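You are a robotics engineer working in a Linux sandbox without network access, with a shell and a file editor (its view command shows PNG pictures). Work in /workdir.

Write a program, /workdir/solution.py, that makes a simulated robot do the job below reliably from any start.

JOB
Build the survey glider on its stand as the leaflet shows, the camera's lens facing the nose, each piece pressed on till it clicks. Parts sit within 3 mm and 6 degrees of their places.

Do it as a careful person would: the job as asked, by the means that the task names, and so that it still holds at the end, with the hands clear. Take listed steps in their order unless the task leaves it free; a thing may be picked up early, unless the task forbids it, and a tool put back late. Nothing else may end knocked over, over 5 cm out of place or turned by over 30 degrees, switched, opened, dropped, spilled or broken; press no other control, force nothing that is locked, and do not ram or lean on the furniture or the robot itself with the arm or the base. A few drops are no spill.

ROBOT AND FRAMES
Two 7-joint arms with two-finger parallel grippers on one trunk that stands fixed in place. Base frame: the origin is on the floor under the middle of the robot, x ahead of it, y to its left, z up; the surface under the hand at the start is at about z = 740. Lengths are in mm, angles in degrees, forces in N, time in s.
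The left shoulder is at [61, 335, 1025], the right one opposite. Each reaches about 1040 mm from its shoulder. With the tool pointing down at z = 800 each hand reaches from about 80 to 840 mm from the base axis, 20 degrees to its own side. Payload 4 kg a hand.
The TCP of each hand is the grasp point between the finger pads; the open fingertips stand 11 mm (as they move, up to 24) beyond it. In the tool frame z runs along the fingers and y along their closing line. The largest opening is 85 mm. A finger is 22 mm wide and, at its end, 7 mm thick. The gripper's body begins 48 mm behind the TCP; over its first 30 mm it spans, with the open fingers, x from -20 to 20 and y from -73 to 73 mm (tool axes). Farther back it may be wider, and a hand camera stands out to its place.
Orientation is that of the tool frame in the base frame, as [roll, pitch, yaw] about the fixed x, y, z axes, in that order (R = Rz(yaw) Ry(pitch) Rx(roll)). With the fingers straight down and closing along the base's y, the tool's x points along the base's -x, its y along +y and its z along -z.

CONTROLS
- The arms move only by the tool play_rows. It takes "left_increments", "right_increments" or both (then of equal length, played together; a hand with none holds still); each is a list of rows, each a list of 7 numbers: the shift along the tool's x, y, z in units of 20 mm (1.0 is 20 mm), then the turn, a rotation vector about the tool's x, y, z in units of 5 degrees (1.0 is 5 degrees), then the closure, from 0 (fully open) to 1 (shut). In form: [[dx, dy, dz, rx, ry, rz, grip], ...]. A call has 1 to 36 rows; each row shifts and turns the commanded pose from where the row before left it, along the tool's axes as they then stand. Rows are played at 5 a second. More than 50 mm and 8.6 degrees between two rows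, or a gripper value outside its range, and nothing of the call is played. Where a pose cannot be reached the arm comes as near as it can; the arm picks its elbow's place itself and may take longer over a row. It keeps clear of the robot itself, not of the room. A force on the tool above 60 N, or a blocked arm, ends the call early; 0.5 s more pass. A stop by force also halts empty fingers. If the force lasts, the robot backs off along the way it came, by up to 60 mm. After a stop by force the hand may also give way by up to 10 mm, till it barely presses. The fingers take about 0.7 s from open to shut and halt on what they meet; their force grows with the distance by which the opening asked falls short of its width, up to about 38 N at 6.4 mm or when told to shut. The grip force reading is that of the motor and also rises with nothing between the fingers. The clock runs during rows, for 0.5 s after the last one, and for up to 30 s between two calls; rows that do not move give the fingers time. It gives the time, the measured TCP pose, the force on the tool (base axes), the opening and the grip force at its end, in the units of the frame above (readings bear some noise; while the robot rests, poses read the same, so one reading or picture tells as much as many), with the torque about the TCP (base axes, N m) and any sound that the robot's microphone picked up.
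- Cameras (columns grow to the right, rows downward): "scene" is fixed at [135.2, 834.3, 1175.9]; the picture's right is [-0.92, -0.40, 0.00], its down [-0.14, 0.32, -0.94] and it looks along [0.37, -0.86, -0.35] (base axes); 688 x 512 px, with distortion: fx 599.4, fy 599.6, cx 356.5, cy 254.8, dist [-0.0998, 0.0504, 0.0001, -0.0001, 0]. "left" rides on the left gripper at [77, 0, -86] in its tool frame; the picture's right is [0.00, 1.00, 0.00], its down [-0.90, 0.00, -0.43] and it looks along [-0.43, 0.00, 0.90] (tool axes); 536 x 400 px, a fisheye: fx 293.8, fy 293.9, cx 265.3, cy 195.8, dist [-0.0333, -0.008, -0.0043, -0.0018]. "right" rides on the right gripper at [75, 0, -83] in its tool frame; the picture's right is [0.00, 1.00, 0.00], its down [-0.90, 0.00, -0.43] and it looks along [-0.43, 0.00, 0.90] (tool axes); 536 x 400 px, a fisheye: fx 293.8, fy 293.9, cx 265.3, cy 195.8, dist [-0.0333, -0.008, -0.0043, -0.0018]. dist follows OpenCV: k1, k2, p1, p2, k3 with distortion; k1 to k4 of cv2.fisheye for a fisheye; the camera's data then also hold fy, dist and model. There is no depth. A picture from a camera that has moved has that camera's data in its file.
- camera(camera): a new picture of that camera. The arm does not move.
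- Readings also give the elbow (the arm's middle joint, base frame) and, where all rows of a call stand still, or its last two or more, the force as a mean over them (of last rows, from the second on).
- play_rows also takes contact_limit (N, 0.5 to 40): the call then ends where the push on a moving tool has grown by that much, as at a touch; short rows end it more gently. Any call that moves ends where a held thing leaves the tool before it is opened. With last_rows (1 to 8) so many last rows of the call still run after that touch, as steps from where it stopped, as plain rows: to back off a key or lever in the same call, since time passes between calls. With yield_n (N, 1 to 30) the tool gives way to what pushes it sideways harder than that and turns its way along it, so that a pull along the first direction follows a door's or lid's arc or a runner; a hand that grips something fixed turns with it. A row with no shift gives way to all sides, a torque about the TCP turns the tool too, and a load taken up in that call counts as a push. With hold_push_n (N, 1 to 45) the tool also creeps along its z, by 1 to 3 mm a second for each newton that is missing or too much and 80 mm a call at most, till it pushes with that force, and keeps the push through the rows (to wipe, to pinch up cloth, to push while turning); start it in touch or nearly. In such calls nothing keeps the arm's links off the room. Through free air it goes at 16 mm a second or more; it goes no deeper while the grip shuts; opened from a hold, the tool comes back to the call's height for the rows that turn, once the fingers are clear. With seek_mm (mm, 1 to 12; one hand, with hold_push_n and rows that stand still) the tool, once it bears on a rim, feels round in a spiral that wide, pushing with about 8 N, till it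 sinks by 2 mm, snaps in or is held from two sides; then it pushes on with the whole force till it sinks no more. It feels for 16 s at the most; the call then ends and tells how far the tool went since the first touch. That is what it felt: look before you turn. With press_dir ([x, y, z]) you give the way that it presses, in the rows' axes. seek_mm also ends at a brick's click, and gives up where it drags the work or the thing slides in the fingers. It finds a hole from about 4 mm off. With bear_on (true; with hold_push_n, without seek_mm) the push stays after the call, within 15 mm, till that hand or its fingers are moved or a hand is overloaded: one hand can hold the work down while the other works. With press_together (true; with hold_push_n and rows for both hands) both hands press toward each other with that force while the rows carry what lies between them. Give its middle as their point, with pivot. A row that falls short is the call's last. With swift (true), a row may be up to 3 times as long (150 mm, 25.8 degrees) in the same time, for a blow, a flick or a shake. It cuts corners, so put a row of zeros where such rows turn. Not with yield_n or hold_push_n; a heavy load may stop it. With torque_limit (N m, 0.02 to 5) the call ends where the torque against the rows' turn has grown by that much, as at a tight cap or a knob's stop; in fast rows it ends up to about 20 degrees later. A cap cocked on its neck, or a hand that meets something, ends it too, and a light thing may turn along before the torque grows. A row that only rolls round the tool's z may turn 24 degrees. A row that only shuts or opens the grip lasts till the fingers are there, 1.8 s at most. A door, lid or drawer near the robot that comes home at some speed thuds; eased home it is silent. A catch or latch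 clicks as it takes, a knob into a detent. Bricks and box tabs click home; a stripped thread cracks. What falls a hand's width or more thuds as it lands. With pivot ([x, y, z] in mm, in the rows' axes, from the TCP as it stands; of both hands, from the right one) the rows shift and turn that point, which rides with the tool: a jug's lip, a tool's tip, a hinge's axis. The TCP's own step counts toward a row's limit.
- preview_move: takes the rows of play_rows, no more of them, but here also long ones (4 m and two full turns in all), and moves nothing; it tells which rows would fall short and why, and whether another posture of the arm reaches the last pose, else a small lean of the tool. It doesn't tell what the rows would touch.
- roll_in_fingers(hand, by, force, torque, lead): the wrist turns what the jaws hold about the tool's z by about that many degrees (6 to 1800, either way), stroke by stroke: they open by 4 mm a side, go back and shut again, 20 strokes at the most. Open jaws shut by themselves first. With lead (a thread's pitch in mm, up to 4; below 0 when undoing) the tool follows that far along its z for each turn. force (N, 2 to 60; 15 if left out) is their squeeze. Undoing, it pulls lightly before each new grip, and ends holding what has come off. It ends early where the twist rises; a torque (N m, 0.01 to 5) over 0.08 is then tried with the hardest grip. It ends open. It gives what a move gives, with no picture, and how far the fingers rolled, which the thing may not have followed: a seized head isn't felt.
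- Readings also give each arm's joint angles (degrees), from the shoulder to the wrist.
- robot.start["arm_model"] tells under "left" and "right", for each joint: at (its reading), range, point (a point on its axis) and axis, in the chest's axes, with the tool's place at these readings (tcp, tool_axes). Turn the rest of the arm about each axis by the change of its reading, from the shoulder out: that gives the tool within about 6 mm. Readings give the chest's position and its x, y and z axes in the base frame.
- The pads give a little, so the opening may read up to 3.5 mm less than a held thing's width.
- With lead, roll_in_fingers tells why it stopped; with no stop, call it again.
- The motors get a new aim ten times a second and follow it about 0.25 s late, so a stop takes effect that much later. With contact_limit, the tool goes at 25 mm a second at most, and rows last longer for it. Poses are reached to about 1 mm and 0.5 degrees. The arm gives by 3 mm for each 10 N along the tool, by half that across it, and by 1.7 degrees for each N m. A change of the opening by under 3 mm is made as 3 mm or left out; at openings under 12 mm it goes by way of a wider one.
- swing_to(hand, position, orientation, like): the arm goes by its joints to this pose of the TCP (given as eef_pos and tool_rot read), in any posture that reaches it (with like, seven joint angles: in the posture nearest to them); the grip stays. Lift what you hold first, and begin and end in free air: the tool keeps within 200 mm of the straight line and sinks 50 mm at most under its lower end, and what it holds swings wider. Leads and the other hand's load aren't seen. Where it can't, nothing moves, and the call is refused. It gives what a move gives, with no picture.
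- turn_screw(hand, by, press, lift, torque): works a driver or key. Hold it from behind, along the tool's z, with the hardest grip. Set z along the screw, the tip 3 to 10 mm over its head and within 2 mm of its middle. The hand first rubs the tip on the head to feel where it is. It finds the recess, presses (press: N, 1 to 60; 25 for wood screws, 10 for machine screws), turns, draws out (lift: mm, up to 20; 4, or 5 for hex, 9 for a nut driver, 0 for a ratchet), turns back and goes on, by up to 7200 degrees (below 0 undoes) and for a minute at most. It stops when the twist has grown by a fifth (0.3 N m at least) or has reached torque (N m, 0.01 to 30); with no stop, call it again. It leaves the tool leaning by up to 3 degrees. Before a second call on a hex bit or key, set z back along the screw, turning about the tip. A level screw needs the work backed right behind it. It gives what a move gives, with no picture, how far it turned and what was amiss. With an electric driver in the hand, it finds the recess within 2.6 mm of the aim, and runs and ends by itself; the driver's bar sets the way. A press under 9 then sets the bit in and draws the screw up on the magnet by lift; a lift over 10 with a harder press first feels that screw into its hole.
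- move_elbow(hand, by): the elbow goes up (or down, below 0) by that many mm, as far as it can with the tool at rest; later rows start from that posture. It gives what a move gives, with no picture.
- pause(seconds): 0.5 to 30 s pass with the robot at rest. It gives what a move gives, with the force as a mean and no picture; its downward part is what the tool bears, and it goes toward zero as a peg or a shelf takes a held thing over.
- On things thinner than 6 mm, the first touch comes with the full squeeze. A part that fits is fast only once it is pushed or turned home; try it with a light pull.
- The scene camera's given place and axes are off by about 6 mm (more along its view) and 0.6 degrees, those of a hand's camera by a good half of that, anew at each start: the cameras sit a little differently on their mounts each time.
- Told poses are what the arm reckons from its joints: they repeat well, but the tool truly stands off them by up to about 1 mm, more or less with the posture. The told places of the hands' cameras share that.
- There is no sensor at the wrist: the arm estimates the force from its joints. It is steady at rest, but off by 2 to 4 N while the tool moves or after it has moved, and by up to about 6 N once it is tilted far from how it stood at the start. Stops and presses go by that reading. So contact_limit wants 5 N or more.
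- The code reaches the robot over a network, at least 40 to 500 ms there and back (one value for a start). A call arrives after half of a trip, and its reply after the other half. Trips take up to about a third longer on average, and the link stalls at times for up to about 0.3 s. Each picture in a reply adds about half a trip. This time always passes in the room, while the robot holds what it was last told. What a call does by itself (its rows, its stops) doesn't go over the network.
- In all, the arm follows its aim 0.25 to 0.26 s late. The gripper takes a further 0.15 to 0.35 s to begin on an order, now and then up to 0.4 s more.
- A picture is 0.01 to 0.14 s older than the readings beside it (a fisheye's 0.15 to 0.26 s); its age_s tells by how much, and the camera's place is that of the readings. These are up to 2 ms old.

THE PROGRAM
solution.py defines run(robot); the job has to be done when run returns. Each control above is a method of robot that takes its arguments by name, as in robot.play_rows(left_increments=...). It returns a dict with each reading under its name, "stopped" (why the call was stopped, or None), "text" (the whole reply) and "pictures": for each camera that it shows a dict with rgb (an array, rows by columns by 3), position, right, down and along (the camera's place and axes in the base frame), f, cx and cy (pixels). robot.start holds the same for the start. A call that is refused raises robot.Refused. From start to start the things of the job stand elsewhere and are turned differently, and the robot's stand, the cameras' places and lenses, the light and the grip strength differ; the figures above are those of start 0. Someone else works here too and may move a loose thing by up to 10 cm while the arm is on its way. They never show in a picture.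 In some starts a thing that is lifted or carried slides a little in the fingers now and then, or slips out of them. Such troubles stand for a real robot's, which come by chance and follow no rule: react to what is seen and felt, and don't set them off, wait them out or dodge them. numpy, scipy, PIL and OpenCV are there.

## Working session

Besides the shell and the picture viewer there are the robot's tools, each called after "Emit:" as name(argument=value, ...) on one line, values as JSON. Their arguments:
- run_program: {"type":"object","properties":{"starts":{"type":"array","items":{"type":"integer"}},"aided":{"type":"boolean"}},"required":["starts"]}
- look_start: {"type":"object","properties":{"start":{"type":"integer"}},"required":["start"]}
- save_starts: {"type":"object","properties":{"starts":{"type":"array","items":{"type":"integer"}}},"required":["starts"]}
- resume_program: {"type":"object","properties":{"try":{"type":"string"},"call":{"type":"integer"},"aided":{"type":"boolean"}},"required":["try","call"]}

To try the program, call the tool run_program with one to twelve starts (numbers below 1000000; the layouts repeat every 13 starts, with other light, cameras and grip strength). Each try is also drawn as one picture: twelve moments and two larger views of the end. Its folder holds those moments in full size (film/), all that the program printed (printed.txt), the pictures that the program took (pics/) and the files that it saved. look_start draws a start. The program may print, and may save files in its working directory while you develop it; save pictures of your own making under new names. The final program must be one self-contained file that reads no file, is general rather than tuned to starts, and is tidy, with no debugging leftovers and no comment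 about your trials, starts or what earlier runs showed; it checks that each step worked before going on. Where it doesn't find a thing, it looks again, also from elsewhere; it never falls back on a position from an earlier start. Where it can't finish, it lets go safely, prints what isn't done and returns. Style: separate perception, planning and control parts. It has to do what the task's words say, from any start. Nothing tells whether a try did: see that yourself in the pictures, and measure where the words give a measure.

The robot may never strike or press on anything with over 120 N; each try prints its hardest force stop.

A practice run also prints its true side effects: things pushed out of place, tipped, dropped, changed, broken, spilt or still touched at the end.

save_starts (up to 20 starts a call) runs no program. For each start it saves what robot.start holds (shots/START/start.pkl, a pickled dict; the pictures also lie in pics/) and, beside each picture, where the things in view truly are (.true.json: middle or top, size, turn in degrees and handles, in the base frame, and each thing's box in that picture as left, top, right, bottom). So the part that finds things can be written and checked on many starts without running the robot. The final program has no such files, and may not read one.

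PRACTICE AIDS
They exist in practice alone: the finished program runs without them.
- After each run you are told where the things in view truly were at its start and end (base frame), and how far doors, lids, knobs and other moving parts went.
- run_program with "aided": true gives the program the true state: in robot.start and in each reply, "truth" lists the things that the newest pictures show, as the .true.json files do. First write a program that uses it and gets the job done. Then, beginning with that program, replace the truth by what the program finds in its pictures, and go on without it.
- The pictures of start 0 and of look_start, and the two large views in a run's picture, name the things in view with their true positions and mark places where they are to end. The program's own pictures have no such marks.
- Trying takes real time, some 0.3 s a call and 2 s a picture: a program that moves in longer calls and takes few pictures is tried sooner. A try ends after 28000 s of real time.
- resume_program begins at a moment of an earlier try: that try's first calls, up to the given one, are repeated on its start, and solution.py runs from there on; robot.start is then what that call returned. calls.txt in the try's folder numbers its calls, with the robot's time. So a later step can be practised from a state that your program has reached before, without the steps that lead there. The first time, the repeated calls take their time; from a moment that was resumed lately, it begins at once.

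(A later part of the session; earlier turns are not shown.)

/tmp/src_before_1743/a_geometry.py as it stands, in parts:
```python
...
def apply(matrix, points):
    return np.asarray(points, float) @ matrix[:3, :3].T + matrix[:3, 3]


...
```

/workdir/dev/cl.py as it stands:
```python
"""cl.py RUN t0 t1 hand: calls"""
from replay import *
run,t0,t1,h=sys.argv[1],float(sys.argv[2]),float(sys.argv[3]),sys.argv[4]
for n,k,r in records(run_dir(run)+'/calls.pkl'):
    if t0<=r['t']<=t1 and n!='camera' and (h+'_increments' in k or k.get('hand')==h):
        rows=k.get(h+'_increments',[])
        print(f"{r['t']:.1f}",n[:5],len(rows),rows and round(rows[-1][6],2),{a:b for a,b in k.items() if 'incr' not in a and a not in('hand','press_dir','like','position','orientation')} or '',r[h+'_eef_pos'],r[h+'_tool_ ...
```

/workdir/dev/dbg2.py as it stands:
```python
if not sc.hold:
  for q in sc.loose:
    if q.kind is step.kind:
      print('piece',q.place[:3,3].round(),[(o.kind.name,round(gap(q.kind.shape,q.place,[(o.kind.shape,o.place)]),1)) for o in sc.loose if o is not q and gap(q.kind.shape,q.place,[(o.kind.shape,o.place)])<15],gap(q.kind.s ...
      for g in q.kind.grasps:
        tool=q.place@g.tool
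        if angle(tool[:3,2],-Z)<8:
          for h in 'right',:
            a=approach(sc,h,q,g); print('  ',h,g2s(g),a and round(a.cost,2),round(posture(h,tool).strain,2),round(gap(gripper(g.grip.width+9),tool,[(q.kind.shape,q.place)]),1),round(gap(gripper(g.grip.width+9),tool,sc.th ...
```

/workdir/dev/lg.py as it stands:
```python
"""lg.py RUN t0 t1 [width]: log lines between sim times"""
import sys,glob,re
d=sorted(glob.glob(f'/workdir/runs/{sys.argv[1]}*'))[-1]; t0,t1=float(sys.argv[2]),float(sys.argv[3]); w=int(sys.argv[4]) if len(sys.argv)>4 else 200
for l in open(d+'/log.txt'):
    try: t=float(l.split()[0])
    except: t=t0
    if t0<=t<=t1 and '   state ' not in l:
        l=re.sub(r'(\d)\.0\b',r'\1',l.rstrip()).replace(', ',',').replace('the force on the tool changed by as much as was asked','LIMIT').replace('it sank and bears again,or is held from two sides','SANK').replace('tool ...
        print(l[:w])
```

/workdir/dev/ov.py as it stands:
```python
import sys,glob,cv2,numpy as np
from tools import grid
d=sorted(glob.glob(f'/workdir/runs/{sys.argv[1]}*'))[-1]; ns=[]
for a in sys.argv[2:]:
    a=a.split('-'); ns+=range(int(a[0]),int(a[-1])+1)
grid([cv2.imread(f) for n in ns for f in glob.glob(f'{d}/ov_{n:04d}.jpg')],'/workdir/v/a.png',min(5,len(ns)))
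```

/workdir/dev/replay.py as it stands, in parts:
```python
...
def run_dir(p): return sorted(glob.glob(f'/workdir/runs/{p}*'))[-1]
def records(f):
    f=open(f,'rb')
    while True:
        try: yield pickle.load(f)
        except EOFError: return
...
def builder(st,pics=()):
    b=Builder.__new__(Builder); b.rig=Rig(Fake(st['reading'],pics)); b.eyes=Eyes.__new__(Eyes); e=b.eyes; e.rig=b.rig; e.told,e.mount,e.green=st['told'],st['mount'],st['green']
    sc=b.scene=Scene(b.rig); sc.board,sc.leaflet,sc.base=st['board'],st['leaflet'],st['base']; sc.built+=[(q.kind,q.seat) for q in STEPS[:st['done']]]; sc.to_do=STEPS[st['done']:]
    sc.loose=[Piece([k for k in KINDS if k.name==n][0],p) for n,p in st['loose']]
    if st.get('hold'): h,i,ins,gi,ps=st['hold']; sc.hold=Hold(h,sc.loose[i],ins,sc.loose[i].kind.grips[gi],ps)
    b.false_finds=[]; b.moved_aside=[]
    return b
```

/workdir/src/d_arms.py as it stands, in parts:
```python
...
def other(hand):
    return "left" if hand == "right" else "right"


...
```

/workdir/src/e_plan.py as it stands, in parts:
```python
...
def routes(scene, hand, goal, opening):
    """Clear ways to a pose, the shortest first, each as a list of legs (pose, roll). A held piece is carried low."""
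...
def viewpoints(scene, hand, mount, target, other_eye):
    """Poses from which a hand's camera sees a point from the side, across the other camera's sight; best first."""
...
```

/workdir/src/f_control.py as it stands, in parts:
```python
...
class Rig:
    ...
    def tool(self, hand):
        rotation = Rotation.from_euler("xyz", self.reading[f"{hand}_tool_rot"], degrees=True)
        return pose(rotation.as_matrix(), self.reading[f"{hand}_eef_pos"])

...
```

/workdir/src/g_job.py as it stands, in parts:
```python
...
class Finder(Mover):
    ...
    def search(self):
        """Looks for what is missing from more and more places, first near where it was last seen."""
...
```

View /workdir/v/a.png

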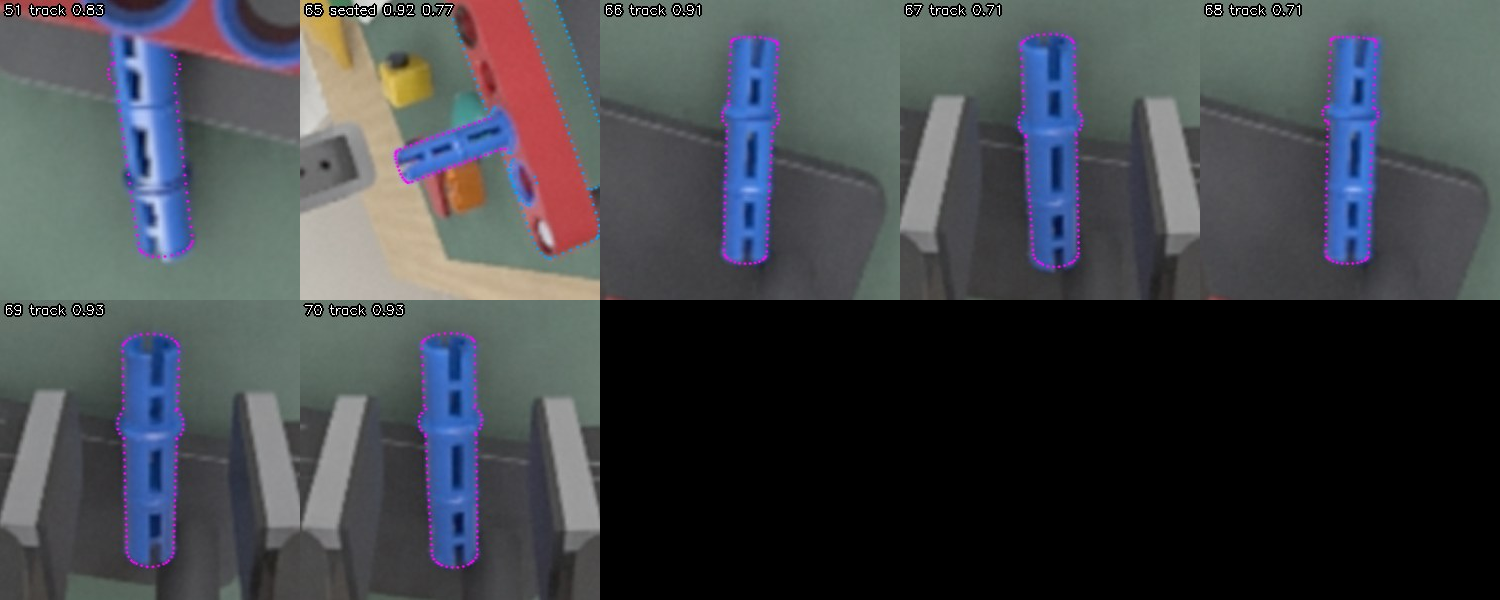

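```bash
cd /workdir && cat runs/019_*/log.txt runs/020_*/log.txt | grep closed | awk '{print $6, $4}' | sort -n -k1,1 -k2,2 | awk '{a[$1]=a[$1]" "$2} END{for(k in a) print k":"a[k]}' | cut -c1-900; echo; grep -h "left the tool" runs/019_*/log.txt runs/020_*/log.txt | cut -c1-120; grep -l "left the tool" runs/019_*/log.txt runs/020_*/log.txt; cat dev/replay.py | head -40
```

```text
11.8: 10.8 11.5 11.5 11.5 11.5 11.5 11.5 11.5 11.5 11.5 11.5 11.5 11.5 11.5 11.5 11.5 11.5 11.5 11.5 11.5 11.5 11.5 11.5 11.5 11.5 11.5 11.5 11.5 11.5 11.5 11.5 11.5 11.5 11.5 11.5 11.5 11.5 11.5 11.5 11.5 11.5 11.5 11.5 11.5 11.5 11.6 11.6 11.6 11.6 11.6 11.6 11.6 11.6 11.6 11.6 11.6 11.6 11.6 11.6 11.6 11.6 11.6 11.6 11.6 11.6 11.6 11.6 11.6 11.6 11.6 11.6 11.6 11.6 11.6 11.6 11.6 11.6 11.6 11.6 11.6 11.6 11.6 11.6 11.6 11.6 11.6 11.6 11.6 11.6 11.6 11.6 11.6 11.6 11.6 11.6 11.6 11.6 11.6 11.6 11.6 11.6 11.6 11.6 11.6 11.6 11.6 11.6 11.6 11.6 11.6 11.6 11.6 11.6 11.6 11.6 11.6 11.6 11.6 11.6 11.6 11.6 11.6 11.6 11.6 11.7 11.7 11.7 11.7 11.7 11.7 11.7 11.7 11.7 11.7 11.7 11.7 11.7 11.7 11.7 11.7 11.7 11.7 11.7 11.7 11.7 11.7 11.7 11.7 11.7 11.7 11.7 11.7 11.7 11.7 11.7 11.8 11.8 11.8 11.8 11.8 11.8 11.8 11.9 11.9 11.9 11.9 11.9 11.9 11.9 11.9 11.9 11.9 11.9 11.9 11.9 11.9 11.9 11.9 11.9
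39.6: 39.5 39.6 39.8 40.0
23.2: 22.3 22.4 22.8 22.8 22.8 22.8 22.8 22.8 23.0 23.0 23.0 23.1 23.2 23.2 23.2 24.0
59.6: 59.5 59.7 59.7 60.0
18.6: 18.3 18.3 18.3 18.3 18.3 18.3 18.3 18.3 18.3 18.3 18.3 18.3 18.3 18.3 18.3 18.4 18.4 18.4 18.4 18.4 18.4 18.4 18.4 18.4 18.4 18.4 18.4 18.4 18.4 18.4 18.4 18.4 18.4 18.4 18.4 18.4 18.4 18.4 18.4 18.4 18.4 18.4 18.4 18.4 18.5 18.5 18.5 18.5 18.5 18.5 18.5 18.5 18.5 18.5 18.5 18.5 18.5 18.5 18.5 18.5 18.5 18.5 18.5 18.5 18.5 18.5 18.5 18.5 18.7 18.7 18.8 18.8 18.8 18.8 18.8 18.9 18.9 18.9 18.9 18.9 18.9 18.9 19.1
35.5: 35.9 36.0 36.0 36.1
25.8: 25.9 25.9 25.9 25.9 25.9 26.0 26.0 26.0 26.0 26.0 26.0 26.0 26.1 26.1 26.1 26.1 26.1 26.1 26.1 26.2
69.7: 70.0
38.6: 38.2 38.2 38.2 38.2 38.2 38.2 38.2 38.2 38.2 38.2 38.2 38.3 38.3 38.3 38.3 38.3 38.3 38.3 38.3 38.3 38.3 38.3 38.3 38.3 38.3 38.4 38.4 38.4 38.4 38.4 38.4 38.4 38.4 38.4 38.4 38.4 38.4 38.4 38.4 38.4 38.4 38.4 38.4 38.5 38.5 38.5 38.5 38.5 38.5 38.5 38.6 38.8 38.8 38.8
39.2: 38.6 38.6 38.8 38.9 39.2 39.2 39.3 39.3 39.3 39.5 39.6 39.7 39.9 41.1
5.4: 5.9

 561.3    note left [496.2, 114.1, 804.0] F [0.1, -0.7, -0.3] w 9.9 [] stopped in row 5 (left hand): the held thing left
 498.8    note left [403.9, -53.5, 881.8] F [0.2, -0.1, -0.8] w 0.0 ['heard: thud'] stopped in row 17 (left hand): the h
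 228.1    note left [598.6, -35.8, 884.3] F [0.7, -0.2, -1.6] w 0.0 [] stopped in row 12 (left hand): the held thing lef
 319.6    note right [584.1, -84.6, 800.2] F [0.2, 0.4, -0.1] w 0.0 [] stopped in row 3 (right hand): the held thing lef
1039.3    note right [431.2, -214.2, 866.3] F [-1.0, -1.2, -1.6] w 0.0 [] stopped in row 9 (right hand): the held thing 
runs/019_start10/log.txt
runs/019_start9/log.txt
runs/020_start28/log.txt
runs/020_start33/log.txt
"""helpers to replay sights offline"""
from tools import *
S=load('a_geometry','b_models','c_vision','c2_search','c3_measure','d_arms','e_plan','f_control','g_job'); from sol import *
import glob
def run_dir(p): return sorted(glob.glob(f'/workdir/runs/{p}*'))[-1]
def records(f):
    f=open(f,'rb')
    while True:
        try: yield pickle.load(f)
        except EOFError: return
class Fake:
    def __init__(s,reading,pics): s.start=reading; s.pics=list(pics)
    def camera(s,camera):
        p=s.pics.pop(0)[camera]; return {'pictures':{camera:{**p,'rgb':cv2.imdecode(p['rgb'],1) if p['rgb'].ndim<3 else p['rgb']}}}
def builder(st,pics=()):
    b=Builder.__new__(Builder); b.rig=Rig(Fake(st['reading'],pics)); b.eyes=Eyes.__new__(Eyes); e=b.eyes; e.rig=b.rig; e.told,e.mount,e.green=st['told'],st['mount'],st['green']
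    sc=b.scene=Scene(b.rig); sc.board,sc.leaflet,sc.base=st['board'],st['leaflet'],st['base']; sc.built+=[(q.kind,q.seat) for q in STEPS[:st['done']]]; sc.to_do=STEPS[st['done']:]
    sc.loose=[Piece([k for k in KINDS if k.name==n][0],p) for n,p in st['loose']]
    if st.get('hold'): h,i,ins,gi,ps=st['hold']; sc.hold=Hold(h,sc.loose[i],ins,sc.loose[i].kind.grips[gi],ps)
    b.false_finds=[]; b.moved_aside=[]
    return b
```

```bash
cd /workdir && python3 dev/cl.py 020_start28 313 326 right | cut -c1-220; cat runs/020_start28/printed.txt | tail -12 | cut -c1-300
```

```text
313.1 play_ 4 0.67  [583.5, -87.0, 811.6] [-179.7, 10.1, -78.5] F [-0.1, -0.2, 0.6] w 28.0 [36, 51, 30, 79, -39, 60, -72]  
314.5 play_ 3 0.67  [583.5, -90.1, 804.3] [-177.9, 15.9, -76.6] F [0.2, 0.8, -0.3] w 28.0 [30, 50, 26, 83, -44, 57, -64]  
316.7 play_ 5 0.67 {'contact_limit': 10} [584.0, -84.1, 777.5] [-177.7, 17.5, -77.5] F [0.6, -0.3, -0.2] w 28.0 [29, 52, 23, 84, -46, 54, -62]  
318.7 play_ 3 1.0  [584.2, -84.3, 778.2] [-177.6, 17.5, -77.5] F [1.2, -0.7, 1.1] w 10.8 [29, 52, 23, 84, -46, 54, -62]  
319.6 play_ 5 1.0  [584.1, -84.6, 800.2] [-177.6, 17.5, -77.5] F [0.2, 0.4, -0.1] w 0.0 [29, 50, 24, 83, -45, 56, -63] stopped in row 3 (right hand): the held thing left the tool; the comma 
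325.0 play_ 24 1.0  [480.0, -369.6, 1060.0] [180.0, 0.2, 90.0] F [0.1, -1.0, 0.7] w 0.0 [-6, 16, 0, 86, 0, 79, 95]  ['heard: thud']
beam on the stand: done
long pin in hole 3: done
long pin in hole 4: done
long pin in hole 8: the piece has slipped out of the fingers
long pin in hole 8: done
long pin in hole 9: the piece has slipped out of the fingers
Stopping: the long pin is nowhere to be seen.
Not done: long pin in hole 9, short pin in hole 1, short pin in hole 6, green-tipped wing, red-tipped wing, wing clamp, tailplane, fin, canopy, camera pod.
```

```bash
cd /workdir && cat > dev/depth.py <<'EOF'
import sys,glob,re,numpy as np,collections
D=collections.defaultdict(list)
for p in sys.argv[1:]:
  for f in sorted(glob.glob(f'/workdir/runs/{p}*/log.txt')):
    kind=None; st=0
    for l in open(f):
        m=re.search(r' take (\w+) ([a-z -]+) \[',l)
        if m: kind=m[2]; st=1; tot=np.zeros(3)
        if st==1 and 'closed' in l: st=2
        m=re.search(r'held#\d+ (\w+) \[.*?\] n\d+ (\[.*?\])',l)
        if m and st in(2,3):
            tot=tot+eval(m[2])
            if len(m[1])==2: D[kind].append(tot); st=0
for k,v in D.items():
    v=np.array(v); print(f'{k:20s} n{len(v):3d} mean',v.mean(0).round(1),'sd',v.std(0).round(1),'z max',v[:,2].max().round(1),'min',v[:,2].min().round(1))
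EOF
python3 dev/depth.py 019 020; cat dev/views.py | head -60; ls runs/020_start28/pics | head; ls runs/020_start28/pics | wc -l
```

```text
beam                 n 20 mean [0.2 0.1 0.5] sd [1.1 0.2 1.8] z max 3.3 min -3.2
long pin             n 80 mean [-0.2  0.  -0.4] sd [4.6 0.4 1.6] z max 3.1 min -3.9
short pin            n 36 mean [ 0.4 -0.1 -1.4] sd [1.1 0.6 1.8] z max 1.7 min -5.6
green-tipped wing    n 17 mean [ 0.9  0.1 -0.3] sd [1.6 0.3 1.2] z max 3.5 min -1.6
red-tipped wing      n 16 mean [ 2.5  0.1 -0.9] sd [2.3 0.3 1. ] z max 0.7 min -2.9
wing clamp           n 16 mean [-0.4 -0.  -0.1] sd [1.4 0.2 1.1] z max 2.1 min -2.4
tailplane            n 15 mean [ 1.5 -0.1 -0.2] sd [1.9 0.5 1.7] z max 3.7 min -2.6
fin                  n 16 mean [-0.4 -0.4  0.4] sd [1.2 0.3 1.2] z max 2.5 min -2.2
canopy               n 15 mean [-0.6  0.1  0.6] sd [1.5 0.4 1.8] z max 4.9 min -2.0
camera pod           n 15 mean [ 0.4 -0.  -0.7] sd [1.1 0.2 0.7] z max 0.4 min -1.8
from replay import *
from PIL import Image
class RunData:
    def __init__(s,run):
        s.d=run_dir(run); s.st=pickle.load(open(sorted(glob.glob(s.d+'/state_*.pkl'))[0],'rb'))
        s.reads=[r for n,k,r in records(s.d+'/calls.pkl')]; s.times={int(l.split()[0]):float(l.split()[1]) for l in open(s.d+'/calls.txt') if l.split()[0].isdigit()}
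        s.pics={int(os.path.basename(f).split('_')[0]):f[:-5] for f in glob.glob(s.d+'/pics/*.json') if not os.path.basename(f).startswith('000')}
    def view(s,n):
        f=s.pics[n]; h=f.split('_')[-1]; p=json.load(open(f+'.json')); p['rgb']=np.array(Image.open(f+'.png').convert('RGB'))
        r=[r for r in s.reads if r['t']<=s.times[n]][-1]; b=builder({**s.st,'reading':r}); v=b.eyes.view(h,p); v.n=n; v.hand=h; return v
    def after(s,t,count=1):
        """views taken just after the reading at time t"""
        return [s.view(n) for n in sorted(s.pics) if s.times[n]>=t-.05][:count] if 0 else [s.view(n) for n in [n for n in sorted(s.pics) if s.times[n]>=t-.05][:count]]
    def state(s,t):
        best=None
        for f in sorted(glob.glob(s.d+'/state_*.pkl')+glob.glob(s.d+'/mishap_*.pkl')):
            st=pickle.load(open(f,'rb'))
            if st['reading']['t']<=t and (best is None or st['reading']['t']>=best['reading']['t']): best=st
        return best
000_left.json
000_left.png
000_right.json
000_right.png
000_scene.json
000_scene.png
007_left.json
007_left.png
009_left.json
009_left.png
184
```

```bash
cd /workdir && python3 dev/lg.py 020_start32 60 200 220 | tail -22; echo ------; grep -n "no clear way" runs/020_start33/log.txt | head
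```

```text
 114.3 closed left 18.5 for 18.6
 117.9 PRESS None None moved [ 0.7 0.5 -10.6] F [1.4,1.5,-0.3] w 18.5 LIMIT
 120.7 move left [388.2,85.7,850.7] off [3.2 0.1] dj 44 [36,28,-0,110,1,42,-32]
 120.7 seated#12 0.73 0.64 [2.9,1,-0.7] [-2,0.2,0.2]
 124.9 closed left 18.5 for 18.6
 128 PRESS None None moved [ 1.5 -0.1 -6.1] F [-0.2,0.4,0] w 18.5 the force on the tool passed its limit at 60 N (the readings
 131.1 seated#14 0.73 0.63 [3.2,0.7,-0.7] [-1.2,0.2,0.1]
 135.4 closed left 18.5 for 18.6
 139.2 PRESS None None moved [ 1.4 -0.2 -17.1] F [-3.9,6.7,30.2] w 17.9
 143.7 seated#16 0.68 0.63 [3.3,0.2,-0.7] [0.3,0.1,0.1]
 147.7 closed left 18.5 for 18.6
 151.8 PRESS None None moved [ 1.6 0. -13.5] F [0.6,1.9,0.8] w 18.5 LIMIT
 154.9 move left [386.5,86.2,845.3] off [2.1 0.1] dj 44 [37,28,-0,111,1,40,-32]
 154.9 seated#18 0.69 0.64 [3.4,0.7,-0.7] [-1.1,0.2,0.1]
 178.6 watch right [455.3,-47.2,894.4] eye [0,-232,93] setbacks 0
 178.6 seated#20 0.79 0.59 [0.7,1,-0.3] [-0.4,0.2,0.2]
 178.6 == long pin in hole 3 cpu 310
 178.6 take right long pin [451.1,-261.9,757.5] (0,-4.5,5)X lean0 c3.1 open28
 188.6 swing left True
 193.2 track#21 long pin 0.92/0.92 d[2,1.2,-1] a1 | red-tipped wing 0.96/0.96 d[0.9,-0.2,2.1] a0 | tailplane 0.91/0.91 d[1,-0.3,1] a3 | long pin 0.76/0.76 d[1.5,2.1,-0.7] a2
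 195.2 track#23 long pin 0.91/0.94 d[0.7,-1.1,1.6] a1 | red-tipped wing 0.94/0.94 d[0.2,0.7,-1.2] a0 | tailplane 0.90/1.00 d[0.1,-0.1,0] a1 | long pin 0.67/0.58 d[1.5,2,-0.6] a2
 199.5 closed right 11.7 for 11.8
------
91: 309.3   EXC take Mishap('there is no clear way for the left hand')
96: 321.0   EXC take Mishap('there is no clear way for the left hand')
```

```bash
cd /workdir && python3 dev/lg.py 020_start32 0 114 220 | grep -v found | tail -22; echo; python3 dev/lg.py 020_start32 154 179 220; echo ------; python3 dev/lg.py 020_start33 295 345 200; python3 dev/ov.py 020_start32 9-12 17-20
```

```text
 6.6 swing right True
 10.7 swing left True
 34.1 == beam on the stand cpu 26
 34.1 take left beam [377,215.7,768.5] (60,0,15)Y lean0 c5.1 open35
 67.7 elbow {'hand': 'left','by': 49.314083669524734} [-18.8,33.3,-45.9,112.8,34.6,48.6,132.4]
 69.2 track#1 beam 0.86/0.86 d[0.9,-0.5,-0.7] a176 | green-tipped wing 0.82/0.82 d[0.5,-0.3,-1.5] a1 | camera pod 0.92/0.92 d[0.1,0.5,-2] a2 | long pin 0.00/1.00 d[0,0,0] a0
 71.6 track#3 beam 0.86/0.87 d[0,-0.2,-0.6] a1 | green-tipped wing 0.79/0.73 d[0,0.1,-0] a0 | camera pod 0.94/0.95 d[0.2,-0.1,0.3] a0 | long pin 0.00/1.00 d[0,0,0] a0
 76.3 closed left 18.5 for 18.6
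 78 held#4 l [0.77] n1 [-0,0,-0] [1.2,-0.6,-0]
 78 seat left [394.4,87,798.8]
 93.9 watch right [453.6,-46,895.6] eye [-1,-232,94] setbacks 0
 93.9 held#6 lr [0.56,0.8] n11 [0.1,0.1,-3.2] [-3,0.5,0] G0.69 d[0.3,-1.6,3.4] @[-1.2,-0.3,35.6] tilt2.8 yaw179.8
 96.3 held#8 lr [0.57,0.78] n11 [-0.1,0.3,-0] [-2.1,-0,0] G0.71 d[0.1,0.2,-0.2] @[-1.7,-1.7,27.1] tilt2.2 yaw-179.8
 106 PRESS 35 3 moved [ -0.7 -0.6 -22.6] F [-0.5,-0.3,-1.1] w 18.5 ['the left went: [-0.3,0.6,-5.4]','heard: snap'] SANK
 109.9 seated#10 0.72 0.62 [2.9,1.1,-0.7] [-2.5,0.2,0.1]

 154.9 move left [386.5,86.2,845.3] off [2.1 0.1] dj 44 [37,28,-0,111,1,40,-32]
 154.9 seated#18 0.69 0.64 [3.4,0.7,-0.7] [-1.1,0.2,0.1]
 178.6 watch right [455.3,-47.2,894.4] eye [0,-232,93] setbacks 0
 178.6 seated#20 0.79 0.59 [0.7,1,-0.3] [-0.4,0.2,0.2]
 178.6 == long pin in hole 3 cpu 310
 178.6 take right long pin [451.1,-261.9,757.5] (0,-4.5,5)X lean0 c3.1 open28
------
 295.1 track#55 long pin 0.90/0.90 d[-1.3,-1,-1.4] a1 | short pin 0.88/0.88 d[-0.1,-3.1,-1] a1
 297 track#57 long pin 0.90/0.90 d[0.2,-0.6,1.4] a7
 298.8 track#59 long pin 0.87/0.88 d[0,0.1,-0] a4
 309.3 swing left True
 309.3 EXC take Mishap('there is no clear way for the left hand')
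 309.3 take left long pin [263.3,-229.8,756.9] (-8,-4,29.8)Z lean0 c11.2 open76
 314.2 move left [253.5,-223.8,850.4] off [2.6 0.4] dj 22 [52,59,-54,72,57,77,80]
 314.2 elbow {'hand': 'left','by': 41.63075501762751} [59.6,52,-34.1,71.9,40.8,67.8,88.4]
 315.9 track#60 long pin 0.89/0.89 d[2,0.8,-0.1] a2
 321 EXC take Mishap('there is no clear way for the left hand')
 321 take left long pin [264.4,-228.9,757.1] (-8,-4,29.8)Z lean-20 c13.6 open76
 326.4 track#61 long pin 0.90/0.90 d[-3.1,-0.5,-1] a2 | short pin 0.87/0.87 d[-1.1,-0.2,-0.3] a1
 328.3 track#63 long pin 0.89/0.88 d[0.2,-0.2,0.6] a3
 332.6 closed left 60 for 59.6
 334.2 held#64 l [0.88] n1 [0.4,-0.1,-2.2] [-2.8,-0.5,5.8]
 334.2 put_down
 342.1 take right long pin [339.3,-196.1,756.6] (0,-4.5,5)X lean0 c2.7 open28
```

View /workdir/v/a.png

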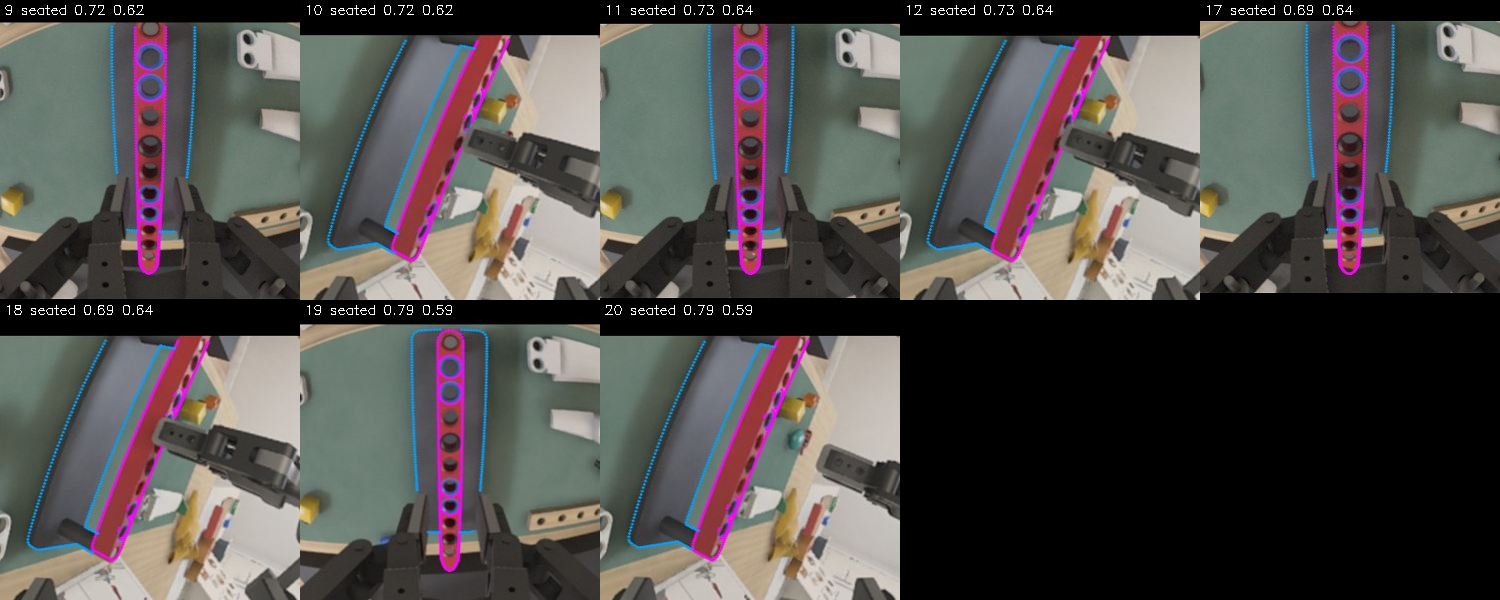

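```bash
cd /workdir && for r in 020_start14 020_start36 020_start32; do echo == $r; tail -4 runs/$r/log.txt | cut -c1-200; grep -o "cpu [0-9]*" runs/$r/log.txt | tr '\n' ' '; echo; tail -2 runs/$r/calls.txt | cut -c1-150; ls -l --time-style=full-iso runs/$r/log.txt runs/$r/calls.txt runs/$r/state_00.pkl runs/$r/ov_*.jpg | awk '{print $7,$9}' | sort | sed -n '1p;$p'; done; for r in runs/019_* runs/020_*; do echo $r $(grep -o "cpu [0-9]*" $r/log.txt | awk '{print $2}' | tr '\n' ' '); done
```

```text
== 020_start14
 543.4   watch right [477.8, -119.7, 892.6] eye [71.0, -123.0, 111.0] setbacks 0
 543.4   held#128 lr [0.62, 0.66] n11 [0.6, 0.1, -1.3] [-0.2, 1.1, 0.1]  G0.78 d[0.2, -0.0, 0.2] @[30.6, 1.4, 78.8] tilt1.0 yaw0.1
 545.6   held#130 lr [0.65, 0.76] n11 [-0.3, -0.1, 0.5] [0.4, -0.4, -0.2]  G0.82 d[-0.1, 0.1, -0.1] @[30.2, -0.0, 68.2] tilt0.6 yaw0.3
 560.0    PRESS 35.0 3 moved [  0.6   0.8 -44.7] F [-0.4, -0.3, -0.1] w 38.3 ['the left tool went since the first touch: [0.5, 0.5, -1.1]', 'heard: snap'] it sank and bears again, or is held from two 
cpu 22 cpu 25 cpu 29 cpu 33 cpu 39 cpu 46 cpu 50 cpu 53 
408 561.3 s play_rows
409 563.1 s play_rows
00:00:00.000000000 runs/020_start14/calls.txt
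18:53:06.457916868 runs/020_start14/log.txt
== 020_start36
 948.7   track#153 tailplane 0.90/0.90 d[0.0, -0.1, 0.2] a0
 956.2   closed right 18.5 for 18.6
 958.1   held#154 r [0.8] n1 [-0.2, 0.3, -0.2] [0.1, -1.4, 0.1] 
 958.1  seat right [477.1, -61.3, 817.7]
cpu 25 cpu 29 cpu 32 cpu 40 cpu 44 cpu 47 cpu 51 cpu 106 cpu 148 cpu 152 cpu 160 
487 964.2 s play_rows
488 967.6 s play_rows
00:00:00.000000000 runs/020_start36/calls.txt
19:21:40.089989146 runs/020_start36/log.txt
== 020_start32
 537.0   held#86 r [0.78] n1 [-0.4, 0.1, -0.5] [-0.1, -1.1, -0.6] 
 537.0  hand_over [404.8, -131.8, 865.6] (0, 0, 24)Y lean0 c0.5
 547.6   held#88 lr [1.0, 1.0] n1 [0.9, -0.1, -1.7] [-0.0, 0.2, -0.9] 
 554.3   closed left 12.0 for 11.8
cpu 26 cpu 310 cpu 316 cpu 323 cpu 327 cpu 376 
18:36:09.534149906 runs/020_start32/state_00.pkl
19:05:01.773947039 runs/020_start32/log.txt
runs/019_start10 18 21 25 40 43 47 51 57 63 68 70 73 95 100 105
runs/019_start11 16 18 23 28 32 36 41 46 49 53 55 58 65 69 72
runs/019_start12 17 19 25 31 40 48 52 57 60 64 66 69 81 86 90
runs/019_start5 18 22 25 30 34 39 42 47 53 57 60 65 72 77 80
runs/019_start6 16 20 27 38 41 220
runs/019_start7 20 24 29 33 39 44 49 53 57 68 73 76 86 89 92
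runs/019_start8 30 34 37 41 45 50 54 59 63 68 71 76 81 85 88
runs/019_start9 19 22 26 31 35 39 48 56 59 63 66 68 73 77 81
runs/020_start14 22 25 29 33 39 46 50 53
runs/020_start26 16 19 23 28 30 36 40 43 103 144 147 175 182 186 191
runs/020_start28 14 17 21 25 32 37
runs/020_start29 15 17 21 24 28 32 36 41 47 86 88 130 139 172 177
runs/020_start30 16 19 22 26 31 36 40 45 100 106 149 162 183 188 192
runs/020_start31 21 24 28 31 101 184 189 236 281 289 314 317 328 333 338
runs/020_start32 26 310 316 323 327 376
runs/020_start33 15 19 25 28 30 36 42 47 106 152 156 183 194 197 201
runs/020_start34 14 17 19 23 26 29 33 38 85 90 131 135 164 168 286
runs/020_start35 16 19 22 27 30 33 36 40 42 90 133 136 163 169 172
runs/020_start36 25 29 32 40 44 47 51 106 148 152 160
runs/020_start37 27 29 33 37 42 45 50 99 138 141 144 170 178 183 187tail: cannot open 'runs/020_start32/calls.txt' for reading: No such file or directory
ls: cannot access 'runs/020_start32/calls.txt': No such file or directory
```

```bash
cd /workdir && cat > dev/gaps.py <<'EOF'
import sys,glob
from replay import *
for p in sys.argv[1:]:
  for d in sorted(glob.glob(f'/workdir/runs/{p}*')):
    last=None; out=[]
    for n,k,r in records(d+'/calls.pkl'):
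        rows=len(k.get('left_increments') or k.get('right_increments') or [])
        if last is not None and n in('play_rows','move_elbow') and not any(q in k for q in('seek_mm','contact_limit')):
            g=r['t']-last-rows*.2-.5
            if g>9: out.append(f"{last:.0f}+{g:.0f}")
        last=r['t']
    print(os.path.basename(d),' '.join(out))
EOF
cd dev && python3 gaps.py 020 ; cd ..; python3 dev/lg.py 020_start26 455 600 150 | grep -v "held#\|track#"
```

```text
020_start14 32+23
020_start26 40+17 688+47 839+45 885+10 901+58 976+34
020_start28 31+14
020_start29 31+15 578+13 689+32 855+19 885+33 926+36 964+41 1025+30
020_start30 34+16 523+9 631+36 670+31 812+34 865+29 896+11 927+32
020_start31 36+21 206+31 304+31 475+12 604+26 634+32 810+12 824+37 870+12 883+31 926+34
020_start32 34+30 420+19 558+12
020_start33 33+16 654+25 847+11 861+47 909+29 951+34
020_start34 42+14 527+11 646+29 679+32 843+49 899+41 963+31 1120+31
020_start35 41+16 524+12 644+48 806+12 820+37 858+43 934+30
020_start36 44+25 635+12 648+30 826+59 889+11 905+37
020_start37 47+27 572+14 700+9 711+33 905+48 959+14 976+27 1035+30
 457.5 watch right [424.2,-21.4,909.5] eye [-0,-167,67] setbacks 0
 467.9 PRESS 35 3 moved [ -0.2 -0.2 -29. ] F [0.1,1.9,1.6] w 11.6 ['the left went: [0.5,0.5,-15.7]','heard: snap'] SANK
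 472.5 seated#89 0.7 0.8 [-0,0.1,1.5] [0.2,-0.2,-0.1]
 472.5 == short pin in hole 6 cpu 40
 472.5 take right short pin [407,-146.2,757.2] (0,-4.5,5)X lean0 c2.7 open28
 490.8 closed right 11.6 for 11.8
 492.6 hand_over [449.6,-119,865.3] (0,0,24)Y lean0 c0.3
 508.8 closed left 11.9 for 11.8
 512.4 seat left [527.9,41,838.7]
 522.3 watch right [525.9,-86.1,936.5] eye [-1,-232,94] setbacks 0
 533 PRESS 35 3 moved [ 0.2 -0.8 -28.6] F [2.6,-1.3,1.8] w 11.6 ['the left went: [0.5,0.4,-15.6]','heard: snap'] SANK
 537.5 seated#103 0.67 0.81 [-0.3,0.1,0.9] [0.1,-1,-0.1]
 537.5 == green-tipped wing cpu 43
 537.5 take left camera pod [461.8,212.7,749.1] (0,0,5)Y lean0 c0.2 open42 ASIDE
 563.3 closed left 25.9 for 25.8
 565.1 put_down
 570.2 move left [407,202.6,776.5] off [1.4 0.2] dj 11 [-1,38,-29,120,38,30,63] stopped in row 5 (left hand): LIMIT
 573.8 take left green-tipped wing [551.6,330.2,748.6] (0,-5,4)X lean-10 c1 open55
 590.1 closed left 38.3 for 38.6
 591.9 seat left [477.8,41.8,818.2]
```

```bash
cd /workdir && python3 dev/lg.py 020_start26 590 1020 130 | grep -v "held#\|track#\|closed"; cat dev/plan1.py | head -50
```

```text
 591.9 seat left [477.8,41.8,818.2]
 600.8 watch right [574.8,-61.6,932.1] eye [202,-116,94] setbacks 0
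 622.8 PRESS 35 3 moved [ 0.2 -1.9 -45.3] F [-0.5,0.1,0.6] w 38.3 ['the left went: [0.5,-0.7,-1.2]','heard: snap'] SANK
 628.7 seated#117 0.8 0.81 [0.2,0.6,-0.1] [0,-0.5,-0.2]
 628.7 == red-tipped wing cpu 103
 628.7 take right red-tipped wing [599.6,-69.9,748] (0,5,11.5)X lean0 c0.3 open55
 649.6 seat right [477.8,42.2,818.5]
 659.8 watch left [526.5,106.7,884.2] eye [124,71,110] setbacks 0
 687 PRESS 35 3 moved [ -1.1 1.2 -32.6] F [1.4,-0.8,8.6] w 38.3 ['the right went: [-1,0.4,-0.5]']
 736.6 move right [478.8,31.1,853.5] off [2.6 1.1] dj 12 [31,47,-21,76,18,63,36]
 741.3 PRESS None None moved [-0.2 0.4 -2. ] F [-0.5,1.5,0.8] w 38.3 ['heard: snap'] LIMIT
 745.5 seated#129 0.64 0.68 [-0.4,-0.9,1.2] [0.6,-1.9,-0.2]
 745.5 == wing clamp cpu 144
 745.5 take left wing clamp [425.7,317.9,750.7] (0,0,4)Y lean0 c1.3 open35
 769.4 seat left [477.5,41.5,837.9]
 783.4 watch right [475.8,-21.1,958.7] eye [0,-167,68] setbacks 0
 803.6 PRESS 35 3 moved [ 1.8 -0.9 -24.4] F [1.5,-0.1,1.2] w 18.4 ['the left went: [0.9,-0.5,-1]','heard: snap'] SANK
 809.2 seated#139 0.71 0.77 [0.4,0.2,0] [-0.5,0.6,1]
 809.2 == tailplane cpu 147
 809.2 take right tailplane [490.6,-278.1,748.8] (0,0,9.5)Y lean0 c0.6 open35
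 818.9 swing left True
 838.6 seat right [575.5,41.5,816.9]
 967.5 watch left [555.7,191.6,940.9] eye [-116,200,94] setbacks 0
from tools import *
S=load('a_geometry','b_models','c_vision','c2_search','d_arms','e_plan'); from sol import *
plan_route=lambda *a:next(routes(*a),None)
class Arms:
    def __init__(s): s.t={h:home(h) for h in SIDE}; s.o={h:85 for h in SIDE}; s.q={}
    def tool(s,h): return s.t[h]
    def opening(s,h): return s.o[h]
    def joints(s,h):
        if h not in s.q or s.q[h][0] is not s.t[h]: s.q[h]=(s.t[h],posture(h,s.t[h]).joints)
        return s.q[h][1]
mount=pose(frame(np.array([-.9,0,-.43]),np.array([-.43,0,.9]))[:3,:3],(77,0,-86))
def g2s(g): return f"g{g.family[0].tips if 1 else ''}{'XYZ'[np.abs(g.grip.closing).argmax()]} l{g.family[1]}"
for st in map(int,sys.argv[1:]):
    board,leaf,res=pickle.load(open(f'v/det{st}.pkl','rb')); arms=Arms(); sc=Scene(arms); sc.board,sc.leaflet=board,leaf
    for n,p in res:
        if n=='stand': sc.base=p@shift(Z*POST_HEIGHT)
        else: [q for q in sc.loose if q.kind.name==n and q.place is None][0].place=p
    print('== start',st); moved=[]
    def go(h,goal,op=None):
        global line
        t=time.time(); r=plan_route(sc,h,goal,max(arms.o[h],op or 0))
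        if r is None and not (sc.hold and sc.hold.hand!=h) and apart(arms.t[other(h)],home(other(h)))[0]>5: line+=' park'; go(other(h),home(other(h))); r=plan_route(sc,h,goal,max(arms.o[h],op or 0))
        if r is None and apart(arms.t[h],home(h))[0]>5: line+=' SELFPARK'+str(plan_route(sc,h,home(h),85) is not None); arms.t[h]=home(h); r=plan_route(sc,h,goal,max(arms.o[h],op or 0))
        if r is None and os.environ.get('WHY'):
            q=arms.joints(h); print('WHY',h,'goal',goal[:3,3].round(),goal[:3,2].round(2),posture(h,goal).joints.round(),round(posture(h,goal).strain,2),'touch',arms_touch({h:goal,other(h):arms.t[other(h)]}))
            for T in between(arms.t[h],goal,20,6)[1:]:
                q2=follow(h,q,[T]); print('   ',None if q2 is None else q2.round(),round(min(gap(s_,p_,sc.obstacles()+sc.hand(other(h))) for s_,p_ in sc.hand(h,T,max(arms.o[h],op or 0)))),arms_touch({h:T,other(h):arms.t[other(h)]}))
                if q2 is None: break
                q=q2
        0; line+=f" [{'NONE' if r is None else len(r)}{'L' if r and any(abs(l)>180 for _,l in r) else ''}{' %.0fs'%(time.time()-t) if time.time()-t>2 else ''}]"; arms.t[h]=goal; arms.o[h]=op or arms.o[h]
    for step in STEPS:
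        t0=time.time(); line=f'{step.name[:18]:18}'
        for it in range(12):
            pl=StepPlanner(sc,step)
            if os.environ.get('DBG') and os.environ['DBG'] in step.name: exec(open('dev/dbg2.py').read())
            if not sc.hold:
                mine=[q for q in sc.loose if q.kind is step.kind]; p=pl.pick(mine); aside=overshadowed(sc,step,[q for q in sc.loose if q not in mine and q not in moved])
                if not aside and (not p or p.cost>NUDGING_COST): aside=blocking(sc,mine,[q for q in sc.loose if q not in moved])
                if aside: p=plan_pick(sc,[aside]); moved.append(aside); line+=' ASIDE '+aside.kind.name
                if not p: line+=' NO PICK'; break
                line+=f" pick {p.hand[0]} {g2s(p.grasp)} c{p.cost:.1f}"; go(other(p.hand),home(other(p.hand)),85); go(p.hand,backed_off(p.tool,p.opening,sc.things()),p.opening)
                sc.hold=Hold(p.hand,p.piece,inverse(p.tool)@p.piece.place,p.grasp.grip); p.piece.place=None; arms.t[p.hand]=shift(Z*35)@p.tool; arms.o[p.hand]=p.grasp.grip.width; continue
            H=sc.hold; h=H.hand
            if not aside and H.grip.use==PRESSING and (s:=pl.seating(h,H.inside,H.grip.width)):
                tool=sc.base@s.seat@inverse(H.inside); line+=f" seat {h[0]} c{s.cost:.1f}"; SIDE[other(h)]*(arms.t[other(h)]-tool)[1,3]<40 and go(other(h),home(other(h))); go(h,shift(Z*(step.stroke+15))@tool)
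                v=next(viewpoints(sc,other(h),mount,apply(sc.base@s.seat,Z*(step.stroke+8)),apply(arms.t[h],mount[:3,3])),None)
                if v is None: line+=' NO VIEW'
                else: line+=f" v{posture(other(h),v).strain:.1f}"; go(other(h),v,85)
                if step.kind is BEAM: sc.base=sc.base@s.seat
                sc.to_do.remove(step); sc.built.append((step.kind,step.seat)); sc.loose.remove(H.piece); sc.hold=None; arms.t[h]=shift(Z*70)@tool; arms.o[h]=H.grip.width+10; go(other(h),home(other(h))); break
```

```bash
cd /workdir && grep -n "preview no" runs/020_*/log.txt | cut -c1-260 | head -20; grep -c "preview no" runs/020_*/log.txt; grep -h "  watch" runs/020_*/log.txt | grep -v "setbacks 0" | cut -c1-120 | head -30
```

```text
runs/020_start14/log.txt:0
runs/020_start26/log.txt:0
runs/020_start28/log.txt:0
runs/020_start29/log.txt:0
runs/020_start30/log.txt:0
runs/020_start31/log.txt:0
runs/020_start32/log.txt:0
runs/020_start33/log.txt:0
runs/020_start34/log.txt:0
runs/020_start35/log.txt:0
runs/020_start36/log.txt:0
runs/020_start37/log.txt:0
 501.5   watch left [412.2, 209.2, 903.4] eye [0.0, 232.0, 94.0] setbacks 2
 389.4   watch right [457.9, -153.7, 941.8] eye [0.0, -232.0, 94.0] setbacks 2
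```

```bash
cd /workdir && cat > dev/prof1.py <<'EOF'
import sys,cProfile,pstats,resource
from replay import *
run,t=sys.argv[1],float(sys.argv[2])
for rec in records(run_dir(run)+'/sights.pkl'):
    st=pickle.loads(rec[4])
    if st['reading']['t']>=t: break
b=builder(st); sc=b.scene; H=sc.hold; free=other(H.hand); step=sc.to_do[0]
reads=[r for n,k,r in records(run_dir(run)+'/calls.pkl')]
t0=float(sys.argv[3]); b.rig.reading=[r for r in reads if r['t']<=t0][-1]
print(step.name,b.rig.reading['t'],b.rig.tool(free)[:3,3],b.rig.tool(H.hand)[:3,3])
point=apply(sc.base,np.add(step.seat,Z*(step.stroke+5))); oe=apply(b.rig.tool(H.hand),b.eyes.mount[H.hand][:3,3])
def f():
    t=time.time(); tool=next(viewpoints(sc,free,b.eyes.mount[free],point,oe)); print('view',time.time()-t,tool[:3,3]); t=time.time()
    legs=next(routes(sc,free,tool,85),None); print('route',time.time()-t,legs and len(legs))
cProfile.run('f()','/tmp/p'); pstats.Stats('/tmp/p').sort_stats('cumtime').print_stats(14); print(resource.getrusage(0).ru_maxrss/1e3)
EOF
cd dev && python3 prof1.py 020_start26 967 850 2>&1 | cut -c1-150; cd ..;  python3 dev/cl.py 020_start26 838 968 left | cut -c1-150
```

```text
tailplane 838.6 [ 480.   370.2 1060.3] [ 491.1 -278.6  813.5]
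view 0.6303188800811768 [562.82965008 134.78066111 916.17286954]
route 0.06107211112976074 1
Sat Dec 26 19:42:03 2026    /tmp/p

         1076670 function calls (1076629 primitive calls) in 0.692 seconds

   Ordered by: cumulative time
   List reduced from 270 to 14 due to restriction <14>

   ncalls  tottime  percall  cumtime  percall filename:lineno(function)
        1    0.000    0.000    0.692    0.692 {built-in method builtins.exec}
        1    0.000    0.000    0.692    0.692 <string>:1(<module>)
        1    0.000    0.000    0.692    0.692 /workdir/dev/prof1.py:12(f)
     32/2    0.000    0.000    0.691    0.346 {built-in method builtins.next}
        2    0.010    0.005    0.630    0.315 /workdir/src/e_plan.py:142(viewpoints)
      907    0.053    0.000    0.567    0.001 /workdir/src/d_arms.py:32(posture)
     6390    0.026    0.000    0.282    0.000 /workdir/src/d_arms.py:19(signed_angles)
        2    0.000    0.000    0.061    0.031 /workdir/src/e_plan.py:92(routes)
     6677    0.018    0.000    0.052    0.000 /workdir/src/a_geometry.py:28(unit)
       19    0.000    0.000    0.042    0.002 /workdir/src/e_plan.py:104(passable)


89.804
965.9 play_ 36 0.0  [555.6, 191.4, 940.7] [-115.4, 15.1, -165.4] F [1.0, -1.8, -1.4] w 85.3 [-34, 43, -24, 113, -74, 52, -106]  
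967.5 play_ 2 0.0  [555.7, 191.6, 940.9] [-115.4, 15.3, -165.4] F [1.3, -1.8, -1.2] w 85.3 [-34, 43, -24, 113, -74, 52, -106]  
```

```bash
cd /workdir && awk '$2>=836 && $2<=970' runs/020_start26/calls.txt; python3 dev/cl.py 020_start26 838 968 right | cut -c1-150;  awk '$2>=686 && $2<=742' runs/020_start26/calls.txt; python3 dev/lg.py 020_start26 686 742
```

```text
440 838.6 s play_rows
441 841.1 s camera
442 870.9 s preview_move
443 884.8 s play_rows
444 900.6 s play_rows
445 931.0 s preview_move
446 965.9 s play_rows
447 967.5 s play_rows
448 968.1 s camera
449 968.9 s camera
838.6 play_ 5 1.0  [491.1, -278.6, 813.5] [-179.9, 0.5, -35.5] F [-1.4, -0.8, -0.2] w 18.4 [11, 35, 7, 107, -7, 39, -35]  
884.8 play_ 5 1.0  [491.8, -279.6, 893.5] [-179.9, 0.5, -35.5] F [0.6, 1.4, 1.0] w 18.4 [12, 27, 8, 102, -5, 52, -37]  
900.6 play_ 29 1.0  [574.1, 40.5, 909.3] [179.7, 0.4, 179.6] F [0.9, -1.6, -0.2] w 18.4 [21, 56, -41, 52, 34, 81, 127]  
389 687.0 s play_rows
390 688.3 s play_rows
391 690.5 s camera
392 704.6 s camera
393 736.6 s play_rows
394 741.3 s play_rows
 687 PRESS 35 3 moved [ -1.1 1.2 -32.6] F [1.4,-0.8,8.6] w 38.3 ['the right went: [-1,0.4,-0.5]']
 688.3 held#127 rl [0.73,0.59] n11 [-0,-0.3,-1.6] [-2.6,1.9,0.4] G0.63 d[0.1,0.2,-0] @[29.9,-1.1,23.2] tilt3.4 yaw-1
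 736.6 move right [478.8,31.1,853.5] off [2.6 1.1] dj 12 [31,47,-21,76,18,63,36]
 741.3 PRESS None None moved [-0.2 0.4 -2. ] F [-0.5,1.5,0.8] w 38.3 ['heard: snap'] LIMIT
```

```bash
cd /workdir && grep -n "EXC" runs/020_start31/log.txt runs/020_start36/log.txt runs/020_start34/log.txt runs/020_start33/log.txt runs/020_start3[057]/log.txt runs/020_start2[69]/log.txt| cut -c1-170
```

```text
runs/020_start31/log.txt:121: 437.6   EXC take Mishap('the short pin is no longer where it was seen')
runs/020_start36/log.txt:63: 229.5   EXC sight_held Mishap("the long pin doesn't sit in the fingers as it should")
runs/020_start33/log.txt:91: 309.3   EXC take Mishap('there is no clear way for the left hand')
runs/020_start33/log.txt:96: 321.0   EXC take Mishap('there is no clear way for the left hand')
runs/020_start33/log.txt:241:1039.3   EXC move Slip('the piece has slipped out of the fingers')
```

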